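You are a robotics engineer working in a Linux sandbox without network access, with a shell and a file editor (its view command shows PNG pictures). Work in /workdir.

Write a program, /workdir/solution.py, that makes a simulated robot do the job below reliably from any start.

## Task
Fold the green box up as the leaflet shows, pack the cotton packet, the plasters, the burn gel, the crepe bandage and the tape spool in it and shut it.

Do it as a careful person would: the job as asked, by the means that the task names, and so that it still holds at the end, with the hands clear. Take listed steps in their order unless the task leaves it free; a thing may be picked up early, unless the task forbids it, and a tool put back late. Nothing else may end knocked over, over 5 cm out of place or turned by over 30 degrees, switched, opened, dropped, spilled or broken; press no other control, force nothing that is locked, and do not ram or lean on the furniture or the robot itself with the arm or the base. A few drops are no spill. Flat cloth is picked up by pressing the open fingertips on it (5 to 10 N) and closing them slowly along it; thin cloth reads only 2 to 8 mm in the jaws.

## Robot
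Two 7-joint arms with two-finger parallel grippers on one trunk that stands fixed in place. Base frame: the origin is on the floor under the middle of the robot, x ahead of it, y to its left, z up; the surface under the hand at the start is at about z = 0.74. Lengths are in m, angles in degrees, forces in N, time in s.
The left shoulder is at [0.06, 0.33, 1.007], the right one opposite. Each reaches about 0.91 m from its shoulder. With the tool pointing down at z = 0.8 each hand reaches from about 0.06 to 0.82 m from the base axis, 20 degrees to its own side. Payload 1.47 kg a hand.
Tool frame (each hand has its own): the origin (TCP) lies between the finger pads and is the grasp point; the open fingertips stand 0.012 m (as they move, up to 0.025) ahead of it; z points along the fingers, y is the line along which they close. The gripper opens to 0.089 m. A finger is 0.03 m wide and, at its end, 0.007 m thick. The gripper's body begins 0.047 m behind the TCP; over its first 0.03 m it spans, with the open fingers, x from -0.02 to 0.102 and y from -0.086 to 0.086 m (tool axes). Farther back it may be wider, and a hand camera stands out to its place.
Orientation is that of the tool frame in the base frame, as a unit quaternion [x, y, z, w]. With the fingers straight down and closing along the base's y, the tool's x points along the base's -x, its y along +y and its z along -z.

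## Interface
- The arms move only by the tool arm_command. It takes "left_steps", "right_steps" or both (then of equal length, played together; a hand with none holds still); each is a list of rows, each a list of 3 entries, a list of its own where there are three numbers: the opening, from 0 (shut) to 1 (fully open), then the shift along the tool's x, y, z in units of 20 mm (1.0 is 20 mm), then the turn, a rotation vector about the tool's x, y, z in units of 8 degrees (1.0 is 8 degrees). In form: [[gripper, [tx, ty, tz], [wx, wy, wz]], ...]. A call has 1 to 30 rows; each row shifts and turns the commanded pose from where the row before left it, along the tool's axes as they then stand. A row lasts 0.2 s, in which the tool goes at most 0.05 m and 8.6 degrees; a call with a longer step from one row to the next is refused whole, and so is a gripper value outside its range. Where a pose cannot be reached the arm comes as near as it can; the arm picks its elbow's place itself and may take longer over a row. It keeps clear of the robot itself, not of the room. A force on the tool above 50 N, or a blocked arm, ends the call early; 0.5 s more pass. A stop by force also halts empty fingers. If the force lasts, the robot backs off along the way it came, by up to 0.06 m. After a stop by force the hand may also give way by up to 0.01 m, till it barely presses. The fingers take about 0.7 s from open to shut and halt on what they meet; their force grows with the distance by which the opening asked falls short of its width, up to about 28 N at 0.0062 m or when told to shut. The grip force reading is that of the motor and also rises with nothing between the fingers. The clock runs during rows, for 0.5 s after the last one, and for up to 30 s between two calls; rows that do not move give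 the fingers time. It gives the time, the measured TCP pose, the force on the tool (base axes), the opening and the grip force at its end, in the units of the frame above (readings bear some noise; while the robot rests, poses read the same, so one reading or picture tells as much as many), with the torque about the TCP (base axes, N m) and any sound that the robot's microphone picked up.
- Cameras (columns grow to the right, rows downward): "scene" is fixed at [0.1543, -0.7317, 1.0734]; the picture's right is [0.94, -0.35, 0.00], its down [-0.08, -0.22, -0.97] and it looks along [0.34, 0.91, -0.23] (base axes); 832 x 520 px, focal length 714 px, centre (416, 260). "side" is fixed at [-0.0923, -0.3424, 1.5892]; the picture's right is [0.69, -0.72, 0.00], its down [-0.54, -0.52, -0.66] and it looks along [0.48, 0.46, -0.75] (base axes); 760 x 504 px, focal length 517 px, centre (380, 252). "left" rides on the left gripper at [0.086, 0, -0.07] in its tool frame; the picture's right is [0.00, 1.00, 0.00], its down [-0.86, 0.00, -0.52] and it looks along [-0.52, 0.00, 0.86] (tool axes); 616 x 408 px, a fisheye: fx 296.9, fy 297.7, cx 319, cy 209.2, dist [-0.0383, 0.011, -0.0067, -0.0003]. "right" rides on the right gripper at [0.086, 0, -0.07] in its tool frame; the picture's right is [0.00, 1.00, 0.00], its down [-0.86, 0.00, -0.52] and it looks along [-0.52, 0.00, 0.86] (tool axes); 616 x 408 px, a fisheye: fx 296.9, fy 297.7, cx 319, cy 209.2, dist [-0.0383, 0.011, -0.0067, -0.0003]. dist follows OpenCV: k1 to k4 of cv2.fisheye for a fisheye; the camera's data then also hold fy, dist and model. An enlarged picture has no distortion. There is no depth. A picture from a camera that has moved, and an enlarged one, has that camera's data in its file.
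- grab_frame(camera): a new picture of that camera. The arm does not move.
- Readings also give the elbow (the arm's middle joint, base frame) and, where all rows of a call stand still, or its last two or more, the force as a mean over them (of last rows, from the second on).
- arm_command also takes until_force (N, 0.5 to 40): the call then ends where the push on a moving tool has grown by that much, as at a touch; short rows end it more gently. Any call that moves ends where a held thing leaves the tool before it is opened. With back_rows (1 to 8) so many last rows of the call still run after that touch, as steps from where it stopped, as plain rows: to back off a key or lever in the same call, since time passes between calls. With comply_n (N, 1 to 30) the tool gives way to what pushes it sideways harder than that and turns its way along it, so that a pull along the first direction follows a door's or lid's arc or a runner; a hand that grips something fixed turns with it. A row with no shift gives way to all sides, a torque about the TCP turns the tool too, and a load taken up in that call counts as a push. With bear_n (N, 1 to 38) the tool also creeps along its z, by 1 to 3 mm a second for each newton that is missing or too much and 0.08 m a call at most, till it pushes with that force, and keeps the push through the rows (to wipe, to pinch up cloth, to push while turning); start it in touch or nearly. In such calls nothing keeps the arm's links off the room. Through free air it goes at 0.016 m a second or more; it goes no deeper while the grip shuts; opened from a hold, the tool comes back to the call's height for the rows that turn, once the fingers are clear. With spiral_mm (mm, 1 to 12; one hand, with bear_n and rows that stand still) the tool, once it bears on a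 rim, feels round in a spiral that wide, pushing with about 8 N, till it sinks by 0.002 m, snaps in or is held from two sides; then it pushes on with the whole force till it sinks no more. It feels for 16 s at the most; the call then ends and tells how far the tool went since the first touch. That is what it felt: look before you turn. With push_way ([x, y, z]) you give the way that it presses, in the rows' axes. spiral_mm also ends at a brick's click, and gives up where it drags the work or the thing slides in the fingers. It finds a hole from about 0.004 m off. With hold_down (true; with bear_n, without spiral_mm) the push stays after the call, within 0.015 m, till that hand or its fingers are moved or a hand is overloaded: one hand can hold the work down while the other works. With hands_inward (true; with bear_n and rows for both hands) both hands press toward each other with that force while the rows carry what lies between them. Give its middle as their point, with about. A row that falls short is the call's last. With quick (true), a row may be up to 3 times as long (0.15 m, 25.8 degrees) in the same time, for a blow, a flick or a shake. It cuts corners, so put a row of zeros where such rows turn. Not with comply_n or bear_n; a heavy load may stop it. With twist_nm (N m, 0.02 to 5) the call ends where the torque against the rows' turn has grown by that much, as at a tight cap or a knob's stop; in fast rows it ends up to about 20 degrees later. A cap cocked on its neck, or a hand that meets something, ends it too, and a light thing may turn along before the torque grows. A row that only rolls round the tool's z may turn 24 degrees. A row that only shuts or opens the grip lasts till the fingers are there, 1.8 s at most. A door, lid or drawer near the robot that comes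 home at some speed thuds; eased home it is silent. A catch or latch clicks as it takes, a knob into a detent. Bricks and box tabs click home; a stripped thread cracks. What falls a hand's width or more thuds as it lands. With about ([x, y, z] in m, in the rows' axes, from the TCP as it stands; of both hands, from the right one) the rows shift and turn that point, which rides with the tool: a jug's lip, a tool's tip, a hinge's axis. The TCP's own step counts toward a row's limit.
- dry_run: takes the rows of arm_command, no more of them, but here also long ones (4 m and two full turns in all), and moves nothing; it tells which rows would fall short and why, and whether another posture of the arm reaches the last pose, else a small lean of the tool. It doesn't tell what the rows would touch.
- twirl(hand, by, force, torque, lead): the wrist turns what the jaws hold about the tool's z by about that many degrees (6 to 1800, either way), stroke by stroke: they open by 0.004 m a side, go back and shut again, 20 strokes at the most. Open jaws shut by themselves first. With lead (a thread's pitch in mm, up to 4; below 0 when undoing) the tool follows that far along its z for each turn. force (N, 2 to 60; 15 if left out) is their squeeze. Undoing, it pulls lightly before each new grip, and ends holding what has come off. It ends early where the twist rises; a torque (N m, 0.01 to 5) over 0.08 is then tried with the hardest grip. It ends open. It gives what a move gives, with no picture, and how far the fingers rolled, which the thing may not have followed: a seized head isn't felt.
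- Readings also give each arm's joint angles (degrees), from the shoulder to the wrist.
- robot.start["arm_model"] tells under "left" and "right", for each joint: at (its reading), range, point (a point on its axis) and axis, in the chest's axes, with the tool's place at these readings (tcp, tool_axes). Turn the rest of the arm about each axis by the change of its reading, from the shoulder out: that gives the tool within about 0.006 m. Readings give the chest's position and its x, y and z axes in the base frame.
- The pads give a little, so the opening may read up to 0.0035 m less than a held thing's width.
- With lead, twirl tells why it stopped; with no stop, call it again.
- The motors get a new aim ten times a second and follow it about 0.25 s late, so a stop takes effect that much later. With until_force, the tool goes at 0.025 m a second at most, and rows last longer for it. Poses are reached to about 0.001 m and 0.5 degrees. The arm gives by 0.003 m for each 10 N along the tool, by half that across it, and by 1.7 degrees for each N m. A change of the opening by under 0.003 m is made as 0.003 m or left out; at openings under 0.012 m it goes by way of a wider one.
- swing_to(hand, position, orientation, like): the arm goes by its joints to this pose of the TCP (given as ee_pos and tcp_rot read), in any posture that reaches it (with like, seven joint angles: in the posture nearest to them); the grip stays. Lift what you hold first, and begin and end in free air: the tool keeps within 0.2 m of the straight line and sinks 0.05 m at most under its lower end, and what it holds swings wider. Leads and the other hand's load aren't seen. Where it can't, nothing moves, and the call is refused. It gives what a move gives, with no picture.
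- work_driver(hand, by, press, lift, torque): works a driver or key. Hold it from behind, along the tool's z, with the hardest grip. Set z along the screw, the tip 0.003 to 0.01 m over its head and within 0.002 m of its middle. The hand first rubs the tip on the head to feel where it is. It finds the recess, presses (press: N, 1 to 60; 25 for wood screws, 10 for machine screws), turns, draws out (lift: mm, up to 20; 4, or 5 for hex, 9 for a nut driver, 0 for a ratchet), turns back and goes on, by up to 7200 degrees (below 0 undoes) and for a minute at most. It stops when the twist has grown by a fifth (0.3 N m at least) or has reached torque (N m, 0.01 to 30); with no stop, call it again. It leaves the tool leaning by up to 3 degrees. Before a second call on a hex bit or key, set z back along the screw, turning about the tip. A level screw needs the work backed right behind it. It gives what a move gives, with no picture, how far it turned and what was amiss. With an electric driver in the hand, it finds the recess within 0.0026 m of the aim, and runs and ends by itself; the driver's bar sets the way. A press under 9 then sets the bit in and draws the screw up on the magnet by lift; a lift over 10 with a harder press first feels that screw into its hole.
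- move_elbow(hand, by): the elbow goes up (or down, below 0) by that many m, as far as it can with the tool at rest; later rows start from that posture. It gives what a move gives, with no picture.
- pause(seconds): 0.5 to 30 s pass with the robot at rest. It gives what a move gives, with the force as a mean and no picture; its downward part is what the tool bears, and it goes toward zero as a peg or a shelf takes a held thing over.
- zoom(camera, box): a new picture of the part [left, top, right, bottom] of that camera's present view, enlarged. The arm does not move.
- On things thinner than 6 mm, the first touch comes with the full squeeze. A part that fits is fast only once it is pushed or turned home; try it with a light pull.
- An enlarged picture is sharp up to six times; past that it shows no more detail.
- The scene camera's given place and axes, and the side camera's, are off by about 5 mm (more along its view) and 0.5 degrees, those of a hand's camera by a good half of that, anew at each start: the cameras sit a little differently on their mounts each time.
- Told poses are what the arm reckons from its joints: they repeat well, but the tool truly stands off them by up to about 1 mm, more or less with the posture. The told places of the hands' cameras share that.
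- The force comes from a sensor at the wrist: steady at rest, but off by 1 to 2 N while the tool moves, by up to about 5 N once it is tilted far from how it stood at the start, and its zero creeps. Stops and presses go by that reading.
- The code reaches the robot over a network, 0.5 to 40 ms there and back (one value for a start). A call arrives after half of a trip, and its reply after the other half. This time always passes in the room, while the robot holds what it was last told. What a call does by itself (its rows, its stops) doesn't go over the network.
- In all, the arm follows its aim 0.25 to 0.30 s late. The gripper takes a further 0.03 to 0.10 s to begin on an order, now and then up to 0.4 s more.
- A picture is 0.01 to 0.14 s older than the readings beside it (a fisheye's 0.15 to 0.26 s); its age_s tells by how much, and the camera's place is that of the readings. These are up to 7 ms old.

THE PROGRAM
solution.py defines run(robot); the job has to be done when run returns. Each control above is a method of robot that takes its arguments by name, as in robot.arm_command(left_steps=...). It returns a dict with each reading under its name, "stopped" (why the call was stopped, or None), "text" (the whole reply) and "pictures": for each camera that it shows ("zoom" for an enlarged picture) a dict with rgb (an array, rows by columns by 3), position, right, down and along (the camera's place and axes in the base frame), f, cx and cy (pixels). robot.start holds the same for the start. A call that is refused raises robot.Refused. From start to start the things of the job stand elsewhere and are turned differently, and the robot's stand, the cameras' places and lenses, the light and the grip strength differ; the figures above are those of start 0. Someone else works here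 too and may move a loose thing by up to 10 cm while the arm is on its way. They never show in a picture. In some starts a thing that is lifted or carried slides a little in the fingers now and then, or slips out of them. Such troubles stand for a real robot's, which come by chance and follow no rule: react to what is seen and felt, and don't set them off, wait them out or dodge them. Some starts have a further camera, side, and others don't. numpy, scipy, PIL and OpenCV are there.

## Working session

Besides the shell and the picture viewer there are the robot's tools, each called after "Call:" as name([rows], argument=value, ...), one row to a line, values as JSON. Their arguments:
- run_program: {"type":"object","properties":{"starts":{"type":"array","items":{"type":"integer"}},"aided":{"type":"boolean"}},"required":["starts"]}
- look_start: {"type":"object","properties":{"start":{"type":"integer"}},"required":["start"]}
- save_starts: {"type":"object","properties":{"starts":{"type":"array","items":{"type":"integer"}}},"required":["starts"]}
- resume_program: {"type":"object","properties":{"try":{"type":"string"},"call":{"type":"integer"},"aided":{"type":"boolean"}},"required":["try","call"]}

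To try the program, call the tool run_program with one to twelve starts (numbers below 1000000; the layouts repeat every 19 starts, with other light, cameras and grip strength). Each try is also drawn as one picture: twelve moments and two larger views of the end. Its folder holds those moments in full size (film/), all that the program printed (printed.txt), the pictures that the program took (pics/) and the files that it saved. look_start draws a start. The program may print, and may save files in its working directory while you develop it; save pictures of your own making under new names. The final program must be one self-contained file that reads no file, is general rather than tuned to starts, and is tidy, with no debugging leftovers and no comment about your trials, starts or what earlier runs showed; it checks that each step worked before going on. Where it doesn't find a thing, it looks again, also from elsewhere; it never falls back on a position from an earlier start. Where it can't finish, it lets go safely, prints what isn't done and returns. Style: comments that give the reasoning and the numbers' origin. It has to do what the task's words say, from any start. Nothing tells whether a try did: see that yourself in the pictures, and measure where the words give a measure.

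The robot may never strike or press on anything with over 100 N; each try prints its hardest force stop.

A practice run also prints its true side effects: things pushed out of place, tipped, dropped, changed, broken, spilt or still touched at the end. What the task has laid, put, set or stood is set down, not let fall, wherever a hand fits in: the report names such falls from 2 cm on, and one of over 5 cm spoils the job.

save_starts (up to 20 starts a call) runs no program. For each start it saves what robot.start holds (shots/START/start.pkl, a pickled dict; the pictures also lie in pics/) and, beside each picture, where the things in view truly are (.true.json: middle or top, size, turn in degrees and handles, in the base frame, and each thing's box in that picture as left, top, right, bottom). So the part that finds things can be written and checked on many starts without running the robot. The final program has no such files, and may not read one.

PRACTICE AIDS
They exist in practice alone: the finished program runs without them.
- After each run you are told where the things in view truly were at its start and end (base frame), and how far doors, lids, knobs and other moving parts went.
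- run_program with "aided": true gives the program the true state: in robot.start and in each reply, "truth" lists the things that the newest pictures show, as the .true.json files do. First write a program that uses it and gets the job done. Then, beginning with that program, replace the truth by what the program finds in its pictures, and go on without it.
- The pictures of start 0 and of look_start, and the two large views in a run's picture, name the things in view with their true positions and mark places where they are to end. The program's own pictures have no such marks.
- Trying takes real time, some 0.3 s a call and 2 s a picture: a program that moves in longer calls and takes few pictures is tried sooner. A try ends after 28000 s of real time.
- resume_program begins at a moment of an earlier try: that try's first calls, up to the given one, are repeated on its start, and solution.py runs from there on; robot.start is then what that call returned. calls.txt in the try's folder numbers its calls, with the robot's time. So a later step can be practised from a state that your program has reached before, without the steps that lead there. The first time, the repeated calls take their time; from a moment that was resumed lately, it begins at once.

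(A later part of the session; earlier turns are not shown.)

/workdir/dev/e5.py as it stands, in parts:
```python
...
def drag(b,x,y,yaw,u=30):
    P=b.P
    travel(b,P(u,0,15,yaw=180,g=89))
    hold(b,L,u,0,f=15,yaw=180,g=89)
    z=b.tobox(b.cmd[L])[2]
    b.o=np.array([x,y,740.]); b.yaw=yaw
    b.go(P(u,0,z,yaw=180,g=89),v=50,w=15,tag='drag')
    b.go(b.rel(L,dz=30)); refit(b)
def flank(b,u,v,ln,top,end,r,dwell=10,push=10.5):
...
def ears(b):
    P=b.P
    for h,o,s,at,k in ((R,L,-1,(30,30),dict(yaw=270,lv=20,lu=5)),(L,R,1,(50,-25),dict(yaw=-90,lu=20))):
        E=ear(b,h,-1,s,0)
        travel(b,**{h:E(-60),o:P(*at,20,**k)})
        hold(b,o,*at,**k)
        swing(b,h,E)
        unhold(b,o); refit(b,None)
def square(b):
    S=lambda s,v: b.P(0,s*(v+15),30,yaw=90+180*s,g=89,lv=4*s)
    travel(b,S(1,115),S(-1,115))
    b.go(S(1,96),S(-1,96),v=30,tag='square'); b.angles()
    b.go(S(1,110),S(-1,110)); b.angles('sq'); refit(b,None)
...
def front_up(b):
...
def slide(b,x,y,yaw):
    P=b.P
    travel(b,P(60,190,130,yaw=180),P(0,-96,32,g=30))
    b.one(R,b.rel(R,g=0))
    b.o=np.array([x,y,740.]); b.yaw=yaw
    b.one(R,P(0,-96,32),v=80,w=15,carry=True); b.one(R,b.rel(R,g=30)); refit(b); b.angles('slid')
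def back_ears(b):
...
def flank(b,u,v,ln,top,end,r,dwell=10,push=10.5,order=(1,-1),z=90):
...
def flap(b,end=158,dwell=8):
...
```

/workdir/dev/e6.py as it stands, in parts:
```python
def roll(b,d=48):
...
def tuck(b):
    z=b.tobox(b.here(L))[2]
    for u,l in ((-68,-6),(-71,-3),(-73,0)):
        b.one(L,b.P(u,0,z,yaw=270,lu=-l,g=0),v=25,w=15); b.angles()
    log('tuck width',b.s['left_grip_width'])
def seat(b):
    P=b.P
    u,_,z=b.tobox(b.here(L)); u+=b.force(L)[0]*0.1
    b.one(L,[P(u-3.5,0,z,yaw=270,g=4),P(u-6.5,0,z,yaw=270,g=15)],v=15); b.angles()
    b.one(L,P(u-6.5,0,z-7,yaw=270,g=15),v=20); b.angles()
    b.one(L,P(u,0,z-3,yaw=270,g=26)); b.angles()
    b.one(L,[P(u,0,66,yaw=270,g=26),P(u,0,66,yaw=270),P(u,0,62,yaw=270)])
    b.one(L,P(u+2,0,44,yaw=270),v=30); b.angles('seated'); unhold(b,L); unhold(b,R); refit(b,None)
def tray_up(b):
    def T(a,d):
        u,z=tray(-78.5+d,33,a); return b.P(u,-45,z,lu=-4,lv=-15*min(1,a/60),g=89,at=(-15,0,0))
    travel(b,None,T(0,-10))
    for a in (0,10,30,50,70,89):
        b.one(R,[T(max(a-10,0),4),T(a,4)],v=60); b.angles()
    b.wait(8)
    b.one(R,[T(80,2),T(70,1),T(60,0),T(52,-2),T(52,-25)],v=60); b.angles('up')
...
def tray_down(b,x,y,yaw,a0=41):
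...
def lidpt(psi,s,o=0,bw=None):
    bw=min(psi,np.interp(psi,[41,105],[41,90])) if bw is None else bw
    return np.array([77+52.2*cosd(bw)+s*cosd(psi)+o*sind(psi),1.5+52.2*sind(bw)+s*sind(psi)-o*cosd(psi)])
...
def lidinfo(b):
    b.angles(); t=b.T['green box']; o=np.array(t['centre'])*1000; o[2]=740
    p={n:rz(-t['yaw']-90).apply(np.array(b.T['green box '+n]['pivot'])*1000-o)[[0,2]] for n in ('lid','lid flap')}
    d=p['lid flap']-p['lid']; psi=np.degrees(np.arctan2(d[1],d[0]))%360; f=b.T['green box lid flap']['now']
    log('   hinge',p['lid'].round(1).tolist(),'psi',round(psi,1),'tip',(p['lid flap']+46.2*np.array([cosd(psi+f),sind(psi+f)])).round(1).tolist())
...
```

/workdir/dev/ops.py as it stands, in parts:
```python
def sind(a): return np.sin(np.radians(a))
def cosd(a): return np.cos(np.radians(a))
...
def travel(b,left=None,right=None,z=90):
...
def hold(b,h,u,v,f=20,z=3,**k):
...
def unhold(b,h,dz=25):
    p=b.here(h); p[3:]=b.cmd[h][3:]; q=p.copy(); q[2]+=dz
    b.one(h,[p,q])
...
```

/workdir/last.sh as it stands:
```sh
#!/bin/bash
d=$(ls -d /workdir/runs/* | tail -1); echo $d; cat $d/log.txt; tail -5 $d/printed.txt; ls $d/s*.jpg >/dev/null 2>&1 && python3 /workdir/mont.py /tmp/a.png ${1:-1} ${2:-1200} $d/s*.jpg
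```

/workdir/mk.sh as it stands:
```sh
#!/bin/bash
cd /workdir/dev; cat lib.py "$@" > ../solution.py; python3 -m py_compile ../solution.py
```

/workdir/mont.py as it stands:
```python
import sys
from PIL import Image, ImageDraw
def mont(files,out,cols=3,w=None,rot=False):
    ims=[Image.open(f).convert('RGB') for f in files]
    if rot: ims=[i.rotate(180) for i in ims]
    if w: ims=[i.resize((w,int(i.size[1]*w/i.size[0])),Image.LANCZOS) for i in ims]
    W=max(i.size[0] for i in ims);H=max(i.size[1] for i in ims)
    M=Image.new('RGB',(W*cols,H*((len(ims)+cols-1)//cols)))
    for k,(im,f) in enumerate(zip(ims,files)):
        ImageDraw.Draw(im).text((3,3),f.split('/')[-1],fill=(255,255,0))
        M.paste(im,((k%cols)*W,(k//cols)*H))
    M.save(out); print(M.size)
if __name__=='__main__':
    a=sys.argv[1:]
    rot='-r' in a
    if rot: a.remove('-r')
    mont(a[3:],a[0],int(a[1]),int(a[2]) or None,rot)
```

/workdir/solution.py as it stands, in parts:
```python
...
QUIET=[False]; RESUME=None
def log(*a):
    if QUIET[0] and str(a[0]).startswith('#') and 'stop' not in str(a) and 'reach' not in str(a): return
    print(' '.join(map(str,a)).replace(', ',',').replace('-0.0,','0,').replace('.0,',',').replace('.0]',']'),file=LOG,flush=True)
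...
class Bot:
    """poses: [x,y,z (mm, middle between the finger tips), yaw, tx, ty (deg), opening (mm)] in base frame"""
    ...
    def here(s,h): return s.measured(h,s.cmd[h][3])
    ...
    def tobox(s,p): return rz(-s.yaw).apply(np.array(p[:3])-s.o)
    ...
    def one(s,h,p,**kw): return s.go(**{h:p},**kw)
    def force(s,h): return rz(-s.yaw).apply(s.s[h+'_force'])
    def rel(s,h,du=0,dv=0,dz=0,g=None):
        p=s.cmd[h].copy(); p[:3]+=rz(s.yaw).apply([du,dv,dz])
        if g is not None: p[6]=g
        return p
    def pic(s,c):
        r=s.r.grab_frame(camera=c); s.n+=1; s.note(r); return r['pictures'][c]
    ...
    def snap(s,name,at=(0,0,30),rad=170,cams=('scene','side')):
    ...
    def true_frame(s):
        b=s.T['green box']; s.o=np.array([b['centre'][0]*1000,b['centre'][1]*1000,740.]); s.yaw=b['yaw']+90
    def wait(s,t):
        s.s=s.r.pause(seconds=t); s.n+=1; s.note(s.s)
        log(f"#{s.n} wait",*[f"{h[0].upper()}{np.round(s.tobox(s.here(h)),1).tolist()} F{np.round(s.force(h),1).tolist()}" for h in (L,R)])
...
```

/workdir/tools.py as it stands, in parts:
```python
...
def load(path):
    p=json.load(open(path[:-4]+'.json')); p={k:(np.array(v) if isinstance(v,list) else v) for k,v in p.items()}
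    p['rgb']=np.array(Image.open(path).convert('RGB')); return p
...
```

```bash
cd /workdir && ./last.sh
```

```text
/workdir/runs/066_start0
   ==  box [19,1,52] 0.4 41 BW=41 FW=90 IW=87 LBE=88 LLW=94? LS=91? LF=55? RBE=89 RFE=90 RLW=93 RS=90 WT=92
   ==  box [19,1,52] -1.0 41 
   ==  box [-1,0,2] 0.0 0 BW=39
frame [383.6,150.1,740] 2.2
   == down box [0,0,1] -0.2 0 BW=39 FW=90 IW=87 LBE=88? LLW=94 LS=91? LF=55? RBE=89 RFE=90 RLW=93 RS=91 WT=92
hold right 13 [-83.2,-80.4,54.7] [-1,-0.8,28.1]
#14  t=370.1 L[22.4,4.8,177.2] F[1.2,0,-0.7] g80.1/0.5 err[0.3,-0.2,-1.3,0.2]  
   ==  box [0,1,2] -0.2 0 FW=90 LID=7
   hinge [76,55] psi 97.6 tip [16.2,218.6]
#15  t=372.3 L[-63.5,4.8,119.1] F[1,0.6,0.8] g80.1/0.7  
   ==  box [0,1,2] -0.2 0 LID=59
   hinge [76,55] psi 149.3 tip [-89.3,109.3]
#16  t=373.4 L[-48,4.5,113.2] F[0.4,-0.3,0.8] g80.1/0.4  
   ==  box [0,1,2] -0.2 0 LID=58
   hinge [76,55] psi 148.8 tip [-88.5,110.7]
#17  t=374.4 L[-39.6,4.8,112.6] F[0,-0.6,1] g63.9/1.0 err[1,-0.2,-1.3,0.1]  
   ==  box [0,1,2] -0.2 0 LF=56
   hinge [76,55] psi 148.6 tip [-87.1,109.9]
#18  t=375.6 L[-37.2,4.8,107.4] F[-0.1,0.4,0.6] g56.4/0.0  
   ==  box [0,1,2] -0.2 0 LID=64 LF=69
   hinge [79,54] psi 151.3 tip [-82.1,92.9]
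#19  t=376.5 L[-34.3,5,104.2] F[-1.1,0.6,1.2] g51.6/1.2 err[-0.1,0,-1.5,0.5]  
   ==  box [0,1,2] -0.2 0 LID=68 LF=79
   hinge [82,54] psi 152.2 tip [-73.7,84.8]
#20  t=377.5 L[-31.5,4.4,103.1] F[-2.2,-0.5,1.2] g45.3/1.2  
   ==  box [0,0,2] -0.2 0 LF=94
   hinge [82.1,54] psi 151.7 tip [-62.9,79.8]
#21  t=378.6 L[-36.8,4.6,86.9] F[-2.1,-0.2,1.1] g45.3/0.9 err[-0.2,-0.4,-1.4,0.3]  
   ==  box [0,0,2] -0.2 0 LID=74 LF=98 RLW=92
   hinge [81.1,54] psi 159.5 tip [-62.8,58.9]
#22  t=379.8 L[-40.5,4.4,72.2] F[-2.7,-0.6,0.9] g45.3/1.3 err[-0.8,-0.6,-1.7,0.4]  
   ==  box [1,0,2] -0.2 0 LID=80
   hinge [79.1,54] psi 166.2 tip [-63.3,42]
   == d box [1,0,2] -0.2 0 BW=39? FW=90 IW=87 LBE=88? LFE=90 LLW=92? LS=91? LID=80 LF=98 RBE=89? RFE=90 RLW=92 RS=90 WT=92
#26  t=380.9 L[-52,4.9,69.1] F[0.6,-0.2,0.9] g62.4/0.1  
   ==  box [1,0,2] -0.2 0 FW=90 LF=93
   hinge [79.1,54] psi 166.3 tip [-68.4,42.6]
#27  t=382.1 L[-64.3,4.5,71] F[0.4,0.4,1.5] g80.1/0.7  
   ==  box [1,0,2] -0.2 0 LID=85 LF=92
   hinge [79.1,54] psi 171.5 tip [-67,29.1]
#28  t=383.1 L[-66.2,5,57.4] F[0.7,-0.3,0.8] g80.1/0.8 err[0.4,0,-1.6,0.3]  
   ==  box [1,0,2] -0.2 0 LID=91 LF=88
   hinge [78.1,54] psi 178.8 tip [-66.5,10.9]
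#29  t=383.8 L[-66.5,4.4,51.1] F[0.2,0,1.3] g80.1/0.3  
   ==  box [1,0,2] -0.2 0 LID=95 LF=85
   hinge [78.1,54] psi 182.4 tip [-67.2,1.9]
#30 wait L[-66.4,4.4,51.1] F[0.4,0.1,1.3] R[-83.1,-80.6,54.4] F[-1,-0.6,27.7]
#31  t=395.5 L[-66.6,4.9,110.5] F[0.6,-0.3,-0.3] g79.5/0.1 err[0,-0.1,-1.3,0.2]  
   ==  box [1,0,2] -0.2 0 
   hinge [78.1,54] psi 182.4 tip [-66.2,1.9]
#32  t=396.4 R[-81.9,-80.5,76.4] F[0.4,0.1,-1.2] g0.0/22.7 err[1,-0.1,-3.1,0.4]  
#33 wait L[-66.1,4.7,110.3] F[0.4,-0.2,-0.4] R[-81.8,-80.2,77.2] F[0.7,-0.2,-1.3]
   ==  box [1,0,1] -0.2 0 
   hinge [79.1,54] psi 182.4 tip [-66.2,1.9]
#35 wait L[-66.1,4.7,110.3] F[0.5,-0.2,-0.3] R[-81.8,-80.2,77.2] F[0.5,0,-1.5]
   == e box [1,0,1] -0.2 0 BW=39? FW=90 IW=87 LBE=88? LFE=90? LLW=92 LS=91? LID=95 LF=85 RBE=89? RFE=90 RLW=92 RS=90 WT=92
   ==  box [1,0,1] -0.2 0 
   hinge [79.1,54] psi 182.4 tip [-66.2,1.9]
(1200, 772)
```

View /tmp/a.png

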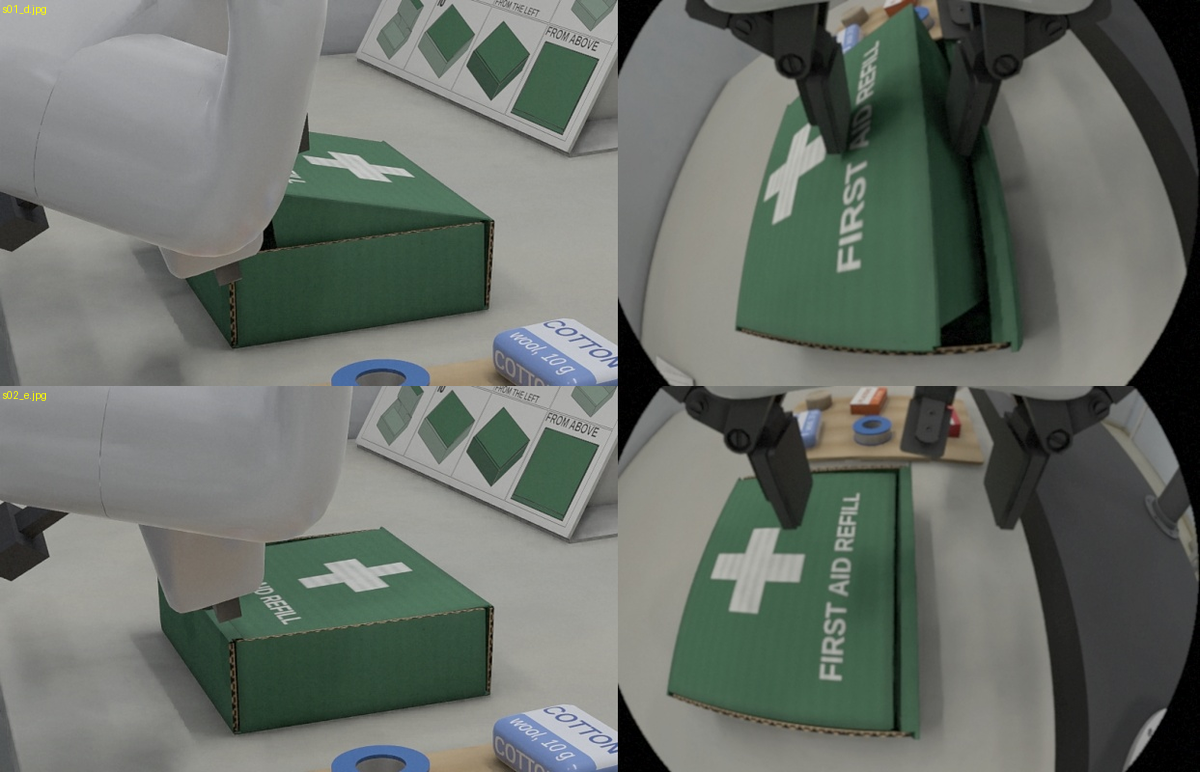

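```bash
cd /workdir && python3 - <<'EOF'
import json,glob
for n in range(19):
    T={}
    for f in glob.glob(f'shots/{n}/pics/*.true.json'):
        d=json.load(open(f))
        for t in (d if isinstance(d,list) else d.get('things',d)): T[t['name']]=t
    if n==0: print(T['cotton packet'])
    print(n,[ (k.split()[-1],[round(x*1000) for x in T[k]['size']]) for k in ('green box','green box lid','cotton packet','plasters','burn gel','crepe bandage','tape spool') if k in T])
EOF
cat >> dev/e6.py <<'EOF'
def close(b,a0=26,a=40,c=29):
    P=b.P; V=5
    def K(psi,l=0,g=80,back=0,a=a0):
        if psi-l<90: (u,z),h=lidpt(psi,143.6,1.5),-a
        else: (u,z),h=lidpt(psi,143.6-a,1.5),0
        return P(u+back,V,z+2,yaw=270,lu=-l,g=g,at=(0,g/2,h))
    def N(psi,f):
        d=lidpt(psi,143.6-a,1.5)-lidpt(psi,143.6+c*cosd(f)+1.5*sind(f),-c*sind(f)+1.5*cosd(f))
        return K(psi,np.degrees(np.arctan2(d[1],d[0])),np.hypot(*d),back=3,a=a)
    k=dict(lu=-12,lv=-42)
    travel(b,K(39,-25,55,back=12),P(-85,-82,80,**k),z=190)
    hold(b,R,-85,-82,z=56,f=26,**k)
    for qs in (np.linspace(39,100,8),np.linspace(107,150,7)):
        b.one(L,[K(q,np.interp(q,[60,110],[-25,-6]),np.interp(q,[45,70],[55,80])) for q in qs],v=80)
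    b.one(L,K(150,-8,80,back=3,a=a),v=30); lidinfo(b)
    b.one(L,[N(*w) for w in ((150,50),(150,75),(150,92),(150,109),(158,109))],v=30,w=20); lidinfo(b)
    b.one(L,N(165,109),v=30,w=20); lidinfo(b)
    b.one(L,[K(*w,a=a) for w in ((167,20,62),(172,0,80,-1),(180,0,80,-3))],v=50); lidinfo(b)
    b.wait(5)
    b.one(L,b.rel(L,dz=60)); unhold(b,R); b.wait(3)
    b.snap('e',at=(0,0,60),rad=170,cams=('scene',L)); lidinfo(b)
GOODS={'cotton packet':(52,24,-21,46),'plasters':(42,20,-24,-51),'burn gel':(28,22,-12,-5),'crepe bandage':(42,25,45,46),'tape spool':(48,18,42,-50)}
def pack(b):
    travel(b,b.P(0,230,180,yaw=270,g=30))
    for n,(w,h,u,v) in GOODS.items():
        t=b.T[n]; x,y,z=np.array(t['centre'])*1000
        yaw=t['yaw'] if w>0 and 'ba' not in n and 'spool' not in n else -90
        yaw=(yaw+180)%180-180
        zt=749+h-12
        b.one(R,[np.r_[b.cmd[R][:2],830,b.cmd[R][3:]],[x,y,830,yaw,0,0,w+24]])
        b.pic(R); x,y,z=np.array(b.T[n]['centre'])*1000
        b.one(R,[[x,y,790,yaw,0,0,w+24],[x,y,zt,yaw,0,0,w+24]],v=100)
        b.one(R,[[x,y,zt,yaw,0,0,w+k] for k in (12,4,-3,-3,-3)]); log('grip',n,b.s['right_grip_width'],b.s['right_grasp_force'],b.force(R).round(1).tolist())
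        ok=b.one(R,[[x,y,zt+60,yaw,0,0,w-3],b.P(u,v,zt+60-740,g=w-3),b.P(u,v,h-12+3+10,g=w-3)],carry=True)
        b.one(R,b.P(u,v,h-12+3-4,g=w-3),until_force=3,v=15,carry=True); log('set',ok,b.tobox(b.here(R)).round(1).tolist(),b.force(R).round(1).tolist())
        b.one(R,b.rel(R,g=w+4)); b.one(R,b.P(u,v,90,g=w+4)); b.pic(R); log('  at',b.tobox(np.array(b.T[n]['centre'])*1000).round().tolist(),b.T[n]['yaw'])
    b.snap('packed',cams=('scene',R)); refit(b,None)
_refit=refit
def refit(b,cam=L):
    if cam: b.pic('side' if 'side' in b.r.start['pictures'] else 'scene')
    _refit(b,None)
def run(robot):
    b=Bot(robot); QUIET[0]=True
    try:
        b.true_frame(); drag(b,400,205,-14); flank(b,0,96.3,54,42,163,42); slide(b,435,175,-7); ears(b); square(b); front_up(b); roll(b); tuck(b); seat(b)
        slide(b,265,195,-2); back_ears(b); tray_up(b); unhold(b,L); refit(b)
        flank(b,215,91.7,46,48,154,36,push=9.5,order=(1,),z=195); flank(b,215,91.7,46,48,152,36,push=9.5,order=(-1,),z=90)
        flap(b,end=105,dwell=1); tray_down(b,385,150,2); pack(b); close(b)
    except Exception as e: log('FAIL',repr(e))
EOF
./mk.sh ops.py e5.py e6.py; tail -5 runs/060_start0/solution.py | cut -c1-400
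```

```text
{'name': 'cotton packet', 'centre': [0.455, -0.082, 0.761], 'size': [0.078, 0.052, 0.024], 'yaw': -82.0, 'tilt': 0, 'foot_top_z': [0.749, 0.773], 'box': [112, 131, 161, 173]}
0 [('box', [193, 153, 3]), ('packet', [78, 52, 24]), ('plasters', [70, 42, 20]), ('gel', [94, 28, 22]), ('bandage', [42, 42, 25]), ('spool', [48, 48, 18])]
1 [('box', [193, 153, 3]), ('packet', [78, 52, 24]), ('plasters', [70, 42, 20]), ('gel', [94, 28, 22]), ('bandage', [42, 42, 25]), ('spool', [48, 48, 18])]
    unhold(b,L)
    flank(b,215,91.7,46,48,154,36,push=9.5,order=(1,),z=195);flank(b,215,91.7,46,48,152,36,push=9.5,order=(-1,)); flap(b,end=100,dwell=1)
    tray_down(b,400,165,-3); log(b.n); QUIET[0]=False; close(b)

RESUME=[[258.7, [476.17, 235.21, 735.41, 268.22, -20.99, 0.65, 0.0], [241.37, 152.05, 902.09, -1.71, 12.87, -4.39, 89.0], [27.9, 16.2, -22.8, 135.5, 48.4, 37.5, 52.8], [-9.0, 22.1, 82.0, 125.1, -33.7, 42.2, -84.9]]]Traceback (most recent call last):
  File "<stdin>", line 8, in <module>
KeyError: 'size'
```

Call:
run_program(starts=[1,2,3], aided=true)

```text
start 1: the program ran to its end; ended at 457 s after 259 calls; force stops 0; side effects: none; picture: runs/067_start1/film.png
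truly, at the start (base frame, m): green box middle [0.397, 0.182, 0.741], turned -103.0 degrees; cotton packet middle [0.515, -0.05, 0.761], turned -78.0 degrees; green box inside top [0.399, 0.181, 0.743], turned -103.0 degrees; plasters middle [0.439, -0.146, 0.759], turned -92.0 degrees; burn gel middle [0.328, -0.105, 0.76], turned -82.0 degrees; crepe bandage middle [0.521, -0.146, 0.761], turned -86.0 degrees; tape spool middle [0.417, -0.049, 0.758], turned -86.0 degrees; goods board middle [0.426, -0.098, 0.744], turned -86.0 degrees; green box left side middle [0.424, 0.302, 0.741], turned to -0.0 degrees (shut 90.0, open 0.0); green box back wall middle [0.498, 0.158, 0.741], turned to -0.0 degrees (shut 90.0, open 0.0); green box front wall middle [0.296, 0.205, 0.741], turned to -0.0 degrees (shut 90.0, open 0.0); green box left back ear middle [0.524, 0.279, 0.741], turned to 0.0 degrees (shut 90.0, open 0.0); green box left front ear middle [0.324, 0.324, 0.741], turned to -0.0 degrees (shut 90.0, open 0.0); green box wall top middle [0.267, 0.211, 0.741], turned to -0.0 degrees (shut 90.0, open 0.0); green box right side middle [0.369, 0.061, 0.741], turned to 0.0 degrees (shut 90.0, open 0.0); green box inner wall middle [0.238, 0.218, 0.741], turned to -0.0 degrees (shut 90.0, open 0.0)
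truly, at the end (base frame, m): green box middle [0.386, 0.152, 0.741], turned -88.0 degrees; cotton packet middle [0.365, 0.199, 0.755], turned 2.0 degrees; green box inside top [0.388, 0.152, 0.743], turned -88.0 degrees; plasters middle [0.364, 0.1, 0.753], turned 2.0 degrees; burn gel middle [0.375, 0.15, 0.754], turned 5.0 degrees; green box wall top middle [0.313, 0.149, 0.794], turned to 91.9 degrees (shut 90.0, open 0.0); green box lid flap middle [0.321, 0.15, 0.774], turned to 87.9 degrees (shut 90.0, open 0.0); green box inner wall middle [0.317, 0.15, 0.768], turned to 87.3 degrees (shut 90.0, open 0.0); green box front wall middle [0.31, 0.149, 0.768], turned to 89.5 degrees (shut 90.0, open 0.0); green box lid middle [0.394, 0.152, 0.795], turned to 91.7 degrees (shut 90.0, open 0.0); green box right lid wing middle [0.393, 0.06, 0.775], turned to 91.1 degrees (shut 90.0, open 0.0); green box right side middle [0.389, 0.056, 0.768], turned to 90.6 degrees (shut 90.0, open 0.0); green box left lid wing middle [0.387, 0.243, 0.775], turned to 91.9 degrees (shut 90.0, open 0.0); green box left side middle [0.383, 0.248, 0.768], turned to 91.3 degrees (shut 90.0, open 0.0); green box right back ear middle [0.462, 0.087, 0.768], turned to 89.5 degrees (shut 90.0, open 0.0); green box back wall middle [0.464, 0.154, 0.768], turned to 87.6 degrees (shut 90.0, open 0.0)
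truly, parts that move: green box left side turns from 90 (shut) to 0 (open) degrees: -0 at the start, -0 to 156.4 on the way, 91.3 at the end; green box back wall turns from 90 (shut) to 0 (open) degrees: -0 at the start, -0.1 to 87.6 on the way, 87.6 at the end; green box front wall turns from 90 (shut) to 0 (open) degrees: -0 at the start, -0 to 90.6 on the way, 89.5 at the end; green box left back ear turns from 90 (shut) to 0 (open) degrees: 0 at the start, -63.8 to 165.4 on the way, 88.6 at the end; green box left front ear turns from 90 (shut) to 0 (open) degrees: -0 at the start, -63.8 to 162.2 on the way, 89.6 at the end; green box wall top turns from 90 (shut) to 0 (open) degrees: -0 at the start, -0 to 98.3 on the way, 91.9 at the end; green box right side turns from 90 (shut) to 0 (open) degrees: 0 at the start, 0 to 154.5 on the way, 90.6 at the end; green box inner wall turns from 90 (shut) to 0 (open) degrees: -0 at the start, -0.1 to 110.9 on the way, 87.3 at the end

start 2: the program ran to its end; ended at 94 s after 49 calls; force stops 0; side effects: aid box is still touched; aid box right front ear is still touched; picture: runs/067_start2/film.png
truly, at the start (base frame, m): green box middle [0.379, 0.145, 0.741], turned -91.0 degrees; cotton packet middle [0.493, -0.08, 0.761], turned -84.0 degrees; green box inside top [0.381, 0.145, 0.743], turned -91.0 degrees; plasters middle [0.408, -0.167, 0.759], turned -98.0 degrees; burn gel middle [0.302, -0.114, 0.76], turned -88.0 degrees; crepe bandage middle [0.49, -0.176, 0.761], turned -92.0 degrees; tape spool middle [0.397, -0.068, 0.758], turned -92.0 degrees; green box back wall middle [0.482, 0.143, 0.741], turned to -0.0 degrees (shut 90.0, open 0.0); goods board middle [0.4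, -0.118, 0.744], turned -92.0 degrees; green box right back ear middle [0.479, 0.02, 0.741], turned to 0.0 degrees (shut 90.0, open 0.0); green box left back ear middle [0.484, 0.266, 0.741], turned to 0.0 degrees (shut 90.0, open 0.0); green box right side middle [0.377, 0.022, 0.741], turned to 0.0 degrees (shut 90.0, open 0.0); green box lid middle [0.58, 0.141, 0.741], turned to 0.0 degrees (shut 90.0, open 0.0); green box left side middle [0.381, 0.268, 0.741], turned to 0.0 degrees (shut 90.0, open 0.0); green box front wall middle [0.276, 0.147, 0.741], turned to -0.0 degrees (shut 90.0, open 0.0); green box right lid wing middle [0.582, 0.029, 0.741], turned to 0.0 degrees (shut 90.0, open 0.0)
truly, at the end (base frame, m): green box middle [0.437, 0.175, 0.741], turned -97.0 degrees; cotton packet middle [0.493, -0.08, 0.761], turned -84.0 degrees; green box inside top [0.438, 0.175, 0.743], turned -97.0 degrees; plasters middle [0.408, -0.167, 0.759], turned -98.0 degrees; burn gel middle [0.302, -0.114, 0.76], turned -88.0 degrees; crepe bandage middle [0.49, -0.176, 0.761], turned -92.0 degrees; tape spool middle [0.397, -0.068, 0.758], turned -92.0 degrees; green box right front ear middle [0.346, 0.117, 0.768], turned to 70.7 degrees (shut 90.0, open 0.0); green box left side middle [0.448, 0.27, 0.768], turned to 93.2 degrees (shut 90.0, open 0.0); green box front wall middle [0.334, 0.188, 0.742], turned to 0.1 degrees (shut 90.0, open 0.0); green box wall top middle [0.304, 0.192, 0.742], turned to 0.0 degrees (shut 90.0, open 0.0); green box back wall middle [0.539, 0.163, 0.741], turned to 0.0 degrees (shut 90.0, open 0.0); green box inner wall middle [0.275, 0.195, 0.742], turned to -0.0 degrees (shut 90.0, open 0.0); green box left back ear middle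 [0.546, 0.275, 0.769], turned to -37.3 degrees (shut 90.0, open 0.0); green box right side middle [0.425, 0.08, 0.768], turned to 90.1 degrees (shut 90.0, open 0.0); green box left front ear middle [0.355, 0.299, 0.769], turned to -37.3 degrees (shut 90.0, open 0.0)
truly, parts that move: green box back wall turns from 90 (shut) to 0 (open) degrees: -0 at the start, -0 to 0.1 on the way, 0 at the end; green box right back ear turns from 90 (shut) to 0 (open) degrees: 0 at the start, -64.8 to 0 on the way, -35.5 at the end; green box left back ear turns from 90 (shut) to 0 (open) degrees: 0 at the start, -68 to 0 on the way, -37.3 at the end; green box right side turns from 90 (shut) to 0 (open) degrees: 0 at the start, 0 to 156.7 on the way, 90.1 at the end; green box lid turns from 90 (shut) to 0 (open) degrees: 0 at the start, 0 to 0 on the way, -0 at the end; green box left side turns from 90 (shut) to 0 (open) degrees: 0 at the start, 0 to 157.7 on the way, 93.2 at the end; green box front wall turns from 90 (shut) to 0 (open) degrees: -0 at the start, -0 to 0.2 on the way, 0.1 at the end; green box right lid wing turns from 90 (shut) to 0 (open) degrees: 0 at the start, 0 to 0 on the way, 0 at the end

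start 3: the program ran to its end; ended at 181 s after 101 calls; force stops 1, the hardest at 58 N; side effects: aid box is still touched; aid box inner is still touched; picture: runs/067_start3/film.png
truly, at the start (base frame, m): green box middle [0.381, 0.203, 0.741], turned -112.0 degrees; cotton packet middle [0.506, -0.071, 0.761], turned -82.0 degrees; green box inside top [0.383, 0.202, 0.743], turned -112.0 degrees; plasters middle [0.424, -0.162, 0.759], turned -96.0 degrees; burn gel middle [0.316, -0.115, 0.76], turned -86.0 degrees; crepe bandage middle [0.506, -0.167, 0.761], turned -90.0 degrees; tape spool middle [0.409, -0.064, 0.758], turned -90.0 degrees; goods board middle [0.414, -0.114, 0.744], turned -90.0 degrees; green box back wall middle [0.477, 0.165, 0.741], turned to -0.0 degrees (shut 90.0, open 0.0); green box left side middle [0.427, 0.317, 0.741], turned to 0.0 degrees (shut 90.0, open 0.0); green box front wall middle [0.285, 0.241, 0.741], turned to -0.0 degrees (shut 90.0, open 0.0); green box left back ear middle [0.522, 0.279, 0.741], turned to 0.0 degrees (shut 90.0, open 0.0); green box right side middle [0.336, 0.088, 0.741], turned to 0.0 degrees (shut 90.0, open 0.0); green box wall top middle [0.258, 0.252, 0.741], turned to -0.0 degrees (shut 90.0, open 0.0); green box left front ear middle [0.331, 0.355, 0.741], turned to -0.0 degrees (shut 90.0, open 0.0); green box right lid wing middle [0.53, 0.023, 0.741], turned to 0.0 degrees (shut 90.0, open 0.0)
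truly, at the end (base frame, m): green box middle [0.451, 0.175, 0.741], turned -99.0 degrees; cotton packet middle [0.506, -0.071, 0.761], turned -82.0 degrees; green box inside top [0.453, 0.175, 0.743], turned -99.0 degrees; plasters middle [0.424, -0.162, 0.759], turned -96.0 degrees; burn gel middle [0.316, -0.115, 0.76], turned -86.0 degrees; crepe bandage middle [0.506, -0.167, 0.761], turned -90.0 degrees; tape spool middle [0.409, -0.064, 0.758], turned -90.0 degrees; green box inner wall middle [0.347, 0.192, 0.781], turned to 5.0 degrees (shut 90.0, open 0.0); green box front wall middle [0.35, 0.192, 0.749], turned to 16.2 degrees (shut 90.0, open 0.0); green box wall top middle [0.327, 0.195, 0.759], turned to 111.7 degrees (shut 90.0, open 0.0); green box back wall middle [0.553, 0.159, 0.741], turned to 0.0 degrees (shut 90.0, open 0.0); green box right front ear middle [0.367, 0.122, 0.767], turned to 88.4 degrees (shut 90.0, open 0.0); green box left front ear middle [0.388, 0.253, 0.767], turned to 88.4 degrees (shut 90.0, open 0.0); green box right side middle [0.436, 0.081, 0.768], turned to 91.9 degrees (shut 90.0, open 0.0); green box right back ear middle [0.529, 0.05, 0.769], turned to -33.3 degrees (shut 90.0, open 0.0); green box left side middle [0.466, 0.27, 0.768], turned to 91.9 degrees (shut 90.0, open 0.0)
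truly, parts that move: green box back wall turns from 90 (shut) to 0 (open) degrees: -0 at the start, -0 to -0 on the way, 0 at the end; green box left side turns from 90 (shut) to 0 (open) degrees: 0 at the start, 0 to 157.2 on the way, 91.9 at the end; green box front wall turns from 90 (shut) to 0 (open) degrees: -0 at the start, -0 to 62.8 on the way, 16.2 at the end; green box left back ear turns from 90 (shut) to 0 (open) degrees: 0 at the start, -66.4 to 0 on the way, -36.2 at the end; green box right side turns from 90 (shut) to 0 (open) degrees: 0 at the start, 0 to 155.8 on the way, 91.9 at the end; green box wall top turns from 90 (shut) to 0 (open) degrees: -0 at the start, -0 to 111.7 on the way, 111.7 at the end; green box left front ear turns from 90 (shut) to 0 (open) degrees: -0 at the start, -66.4 to 163.4 on the way, 88.4 at the end; green box right lid wing turns from 90 (shut) to 0 (open) degrees: 0 at the start, 0 to 0 on the way, 0 at the end
```

```bash
cd /workdir && tail -42 runs/067_start1/log.txt | cut -c1-220; grep -h -E "JOINT|CLEAR" runs/067_start1/log.txt; echo; tail -8 runs/067_start2/log.txt| cut -c1-420; echo; tail -32 runs/067_start3/log.txt| cut -c1-220
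```

```text
   == rel box [20,1,52] -0.4 42 BW=42 FW=90? IW=87? LBE=89 LFE=90? LLW=93 LS=91 LF=56 RBE=89 RFE=90? RLW=92 RS=91 WT=92?
frame [266.4,197.4,740] -1.6
   ==  box [21,0,52] -0.4 42 
   ==  box [21,0,53] -1.0 42 
   ==  box [1,1,2] 0.0 0 BW=39
frame [385.7,151.3,740] 1.9
   == down box [0,0,1] 0.1 0 BW=39 FW=90 IW=87 LBE=89? LFE=90? LLW=93 LS=91? LF=56? RBE=89 RFE=90 RLW=92 RS=91 WT=92
grip cotton packet 0.0491 1.6 [0.4,0.4,-0.4]
#201  t=367.1 R[-17,46,10.5] F[0.4,0.4,-0.3] g49.1/2.4 stopped in row 5 (right hand): touch 
set True [-17,46,10.5] [0.4,0.4,-0.3]
  at [-17,46,15] 2.0
grip plasters 0.0417 5.6 [-0.1,0.6,-0.4]
#210  t=381.2 R[-25,-50.8,9.3] F[-0.1,0.7,-0.1] g41.7/5.5 stopped in row 5 (right hand): touch 
set True [-25,-50.8,9.3] [-0.1,0.7,-0.1]
  at [-23,-51,13] 2.0
grip burn gel 0.0277 7.8 [-0.2,0.7,-0.3]
#219  t=395.1 R[-10.7,-3.5,17.8] F[-0.2,0.8,0.7] g27.7/7.1 stopped in row 5 (right hand): touch 
set True [-10.7,-3.5,17.8] [-0.2,0.8,0.7]
  at [-10,-5,14] 2.0
grip crepe bandage 0.0394 1.3 [0.1,0.8,0]
#228  t=409.3 R[44.7,44,15] F[0,0.4,0.3] g39.8/2.0 stopped in row 5 (right hand): touch 
set True [44.7,44,15] [0,0.4,0.3]
  at [44,44,15] 6.0
grip tape spool 0.048 18.2 [0.2,0.7,-0.4]
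#237  t=422.6 R[41.9,-49.6,15.1] F[0.3,0.2,-0.1] g48.0/17.7 stopped in row 3 (right hand): touch 
set True [41.9,-49.6,15.1] [0.3,0.2,-0.1]
  at [43,-50,12] 6.0
   == packed box [0,0,1] 0.1 0 BW=39 FW=90? IW=87 LBE=89 LFE=90? LLW=93? LS=91? LF=56? RBE=89 RFE=90 RLW=92 RS=91 WT=92
frame [385.9,151.2,740] 1.9
hold right 247 [-84.7,-81.4,54.3] [-1.4,-0.3,27]
   ==  box [0,1,2] 0.1 0 LID=57
   hinge [76,55] psi 147.7 tip [-86.5,112.8]
   ==  box [0,1,1] 0.1 0 LID=72 LF=102 RLW=92
   hinge [81.1,54] psi 157.8 tip [-59.2,62.5]
JOINT 252 left [16.9,-24.3,19.1,171.3,-42.7,13,168.1]
   ==  box [0,1,2] 0.1 0 LID=79 LF=103
   hinge [80,54] psi 164.6 tip [-59.7,45.8]
   ==  box [0,1,2] 0.1 0 LID=91 LF=88
   hinge [79,54] psi 179.2 tip [-66,9.8]
   == e box [0,1,1] 0.1 0 BW=39? FW=90 IW=87 LBE=89? LFE=90 LLW=93? LS=91? LID=92 LF=88 RBE=89? RFE=90 RLW=91 RS=91 WT=92
   ==  box [0,1,1] 0.1 0 
   hinge [79,54] psi 179.2 tip [-66.4,9.9]
CLEARANCE  14
CLEARANCE  14
CLEARANCE  4
CLEARANCE  11
CLEARANCE  10
CLEARANCE  7
JOINT 139 right [56.1,35.1,-13.2,105.7,44.6,31.4,-168.8]
JOINT 140 right [54.6,37,-11.4,105.2,46,29.5,-170.6]
JOINT 141 right [54.3,36.8,-10.7,105.8,46.7,28.6,-171.6]
JOINT 142 right [55.4,36.9,-12.1,105.9,48.9,28.8,-173.2]
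JOINT 143 right [54.1,36.7,-10.5,106.1,47.8,28,-172.7]
JOINT 154 right [55.3,34.7,-12.6,105.1,42.9,32,-167.5]
JOINT 252 left [16.9,-24.3,19.1,171.3,-42.7,13,168.1]

JOINT 43 right [171.6,-57.7,-109.1,105.4,-61.1,65.7,-87.8]
frame [436,175.4,740] -7.1
   == slid box [0,0,2] 0.1 0 LBE=-37 LFE=-37? LS=93 RBE=-36 RFE=-36 RS=90
hold left 48 [31,29.7,7.4] [-0.7,-0.7,19.8]
CLEARANCE  14
#49  t=93.9 R[-103.2,-61.1,9.6] F[-0.7,-0.6,0.1] g0.0/22.7 err[-71.5,10.7,-0.4,10]  {'right hand out of reach,approached as far as the arm can': 'row 9 (row 9: joint 1 at its end (1 is at the shoulder); short by 0.006 m and 1.0 degrees)'}
JOINT 49 right [175.2,-85.1,-91,114.2,-93.9,87.7,-63.1]
FAIL Stop('reach')

   == slid box [0,0,2] -0.2 0 LBE=-36 LFE=-36? LS=93 RBE=-33 RFE=-33 RS=90
hold left 50 [30.3,30.1,6.8] [-0.7,-0.9,20.8]
CLEARANCE  14
   ==  box [0,0,1] -0.2 0 RFE=164 RS=85
CLEARANCE  14
   == rel box [0,0,1] -0.2 0 LBE=-36 LFE=-36 LS=93 RBE=-33? RFE=89 RS=84
frame [434.2,176,740] -6.8
hold right 60 [52.1,-23.7,2.9] [1,1.2,18.3]
   ==  box [1,1,1] -0.2 0 LFE=163 LS=87
   == rel box [1,1,1] -0.2 0 LBE=-36? LFE=89 LS=86 RBE=-33 RFE=89 RS=84
frame [435,176.8,740] -6.6
   ==  box [0,-1,2] -0.4 0 LS=92 RS=92
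   == sq box [0,-1,2] -0.4 0 LBE=-36 LFE=89 LS=92 RBE=-33 RFE=89 RS=92
frame [435.2,176.2,740] -6.8
hold right 73 [57.9,-24.7,5.4] [0.3,0.4,24.4]
lift 0 True 32 99 [-6.4,1.5,1.5]
   ==  box [2,2,1] -0.2 0 FW=12 IW=14 WT=22
   ==  box [2,1,1] -0.2 0 FW=0 IW=-0 WT=6
lift 0 True 26 98 [-6.7,0.9,1.7]
   ==  box [3,2,1] -0.2 0 FW=12 IW=12 WT=20
CLEARANCE  13
CLEARANCE  3
   ==  box [3,2,1] -0.2 0 FW=63 WT=84
CLEARANCE  10
   == rel box [3,2,1] -0.2 0 FW=33 IW=2 LBE=-36? LFE=89 LS=92? RBE=-33 RFE=89 RS=92 WT=48
frame [437.9,177.9,740] -7.6
   ==  box [0,0,1] -0.4 0 FW=38 IW=3 WT=77
#98  t=175.0 L[-131.7,0.4,55] F[0.2,0.4,-0.5] g19.5/0.0 R[57.1,-26.4,6.3] F[-2.9,-1.2,2.9] g0.0/22.4 stopped in row 3 (left hand): the held thing left the tool 
   ==  box [0,0,1] -0.4 0 FW=19 IW=7 WT=102
CLEARANCE  10
#101  t=181.4 L[-65.8,-0.9,39.9] F[-1.4,-0.7,2.4] g64.0/1.0 R[61.4,-28.3,6.4] F[-0.4,-0.4,2] g0.0/22.6 stopped in row 6 (left hand): the force on the tool passed its limit at 58 N (the readings are from after the stop) 
FAIL Stop('stopped in row 6 (left hand): the force on the tool passed its limit at 58 N (the readings are from after the stop); the commanded pose is now the measured one')
```

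```bash
cd /workdir && ls runs/067_start3/film; sed -n 86,101p runs/067_start3/calls.txt | cut -c1-150; grep -A22 "sq box" runs/067_start1/log.txt | cut -c1-150; python3 mont.py /tmp/a.png 2 700 runs/067_start3/film/1[01]*.png
```

```text
00_0s.png
01_11s.png
02_22s.png
03_47s.png
04_58s.png
05_80s.png
06_94s.png
07_111s.png
08_126s.png
09_149s.png
10_166s.png
11_181s.png
86 151.5 s arm_command
87 152.6 s arm_command
88 153.8 s arm_command
89 155.1 s arm_command
90 156.4 s arm_command
91 157.6 s arm_command
92 162.1 s pause
93 164.6 s arm_command
94 164.6 s grab_frame
95 166.3 s arm_command
96 169.1 s arm_command
97 173.6 s pause
98 175.0 s arm_command
99 176.6 s arm_command
100 179.7 s arm_command
101 181.4 s arm_command
   == sq box [0,-1,2] -0.0 0 LBE=-34 LFE=88 LS=92 RBE=-30 RFE=88 RS=92
frame [436.8,176.6,740] -7.0
hold right 68 [55.9,-24.9,5.4] [0.3,1.5,24.4]
lift 0 True 32 99 [-6.3,2.3,1.4]
   ==  box [2,2,1] -0.0 0 FW=12 IW=15 WT=22
   ==  box [2,2,1] -0.0 0 FW=0 IW=-0 WT=6
lift 0 True 26 98 [-5.8,0.7,1.2]
   ==  box [3,2,1] -1.0 0 FW=11 IW=12 WT=22
CLEARANCE  14
CLEARANCE  4
   ==  box [3,2,1] -1.0 0 FW=63 IW=11 LFE=89 WT=85
CLEARANCE  11
   == rel box [3,2,1] -1.0 0 FW=33 IW=2 LBE=-34? LFE=88 LS=92 RBE=-30 RFE=88 RS=92 WT=48
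frame [440,177.6,740] -7.8
   ==  box [0,0,1] -0.2 0 FW=75 IW=2 LFE=89 RFE=89 WT=58
   ==  box [0,0,1] -0.2 0 FW=78 IW=7 WT=84
CLEARANCE  10
#95  t=181.3 L[-62.8,-1.5,21.6] F[2,0.8,0.9] g35.5/2.1 R[54.9,-25.8,6.2] F[-0.8,-1.3,3.1] g0.0/21.5 stopped in row 14 (left hand): the held thing left
CLEARANCE  7
   ==  box [0,0,1] -0.2 0 FW=90 IW=50 WT=98
   ==  box [0,0,1] -0.2 0 IW=98 LFE=92 RFE=92 WT=72
   ==  box [1,1,1] -0.2 0 IW=111 LFE=90 RFE=90 WT=69
   ==  box [1,1,1] -0.2 0 
(1400, 437)
```

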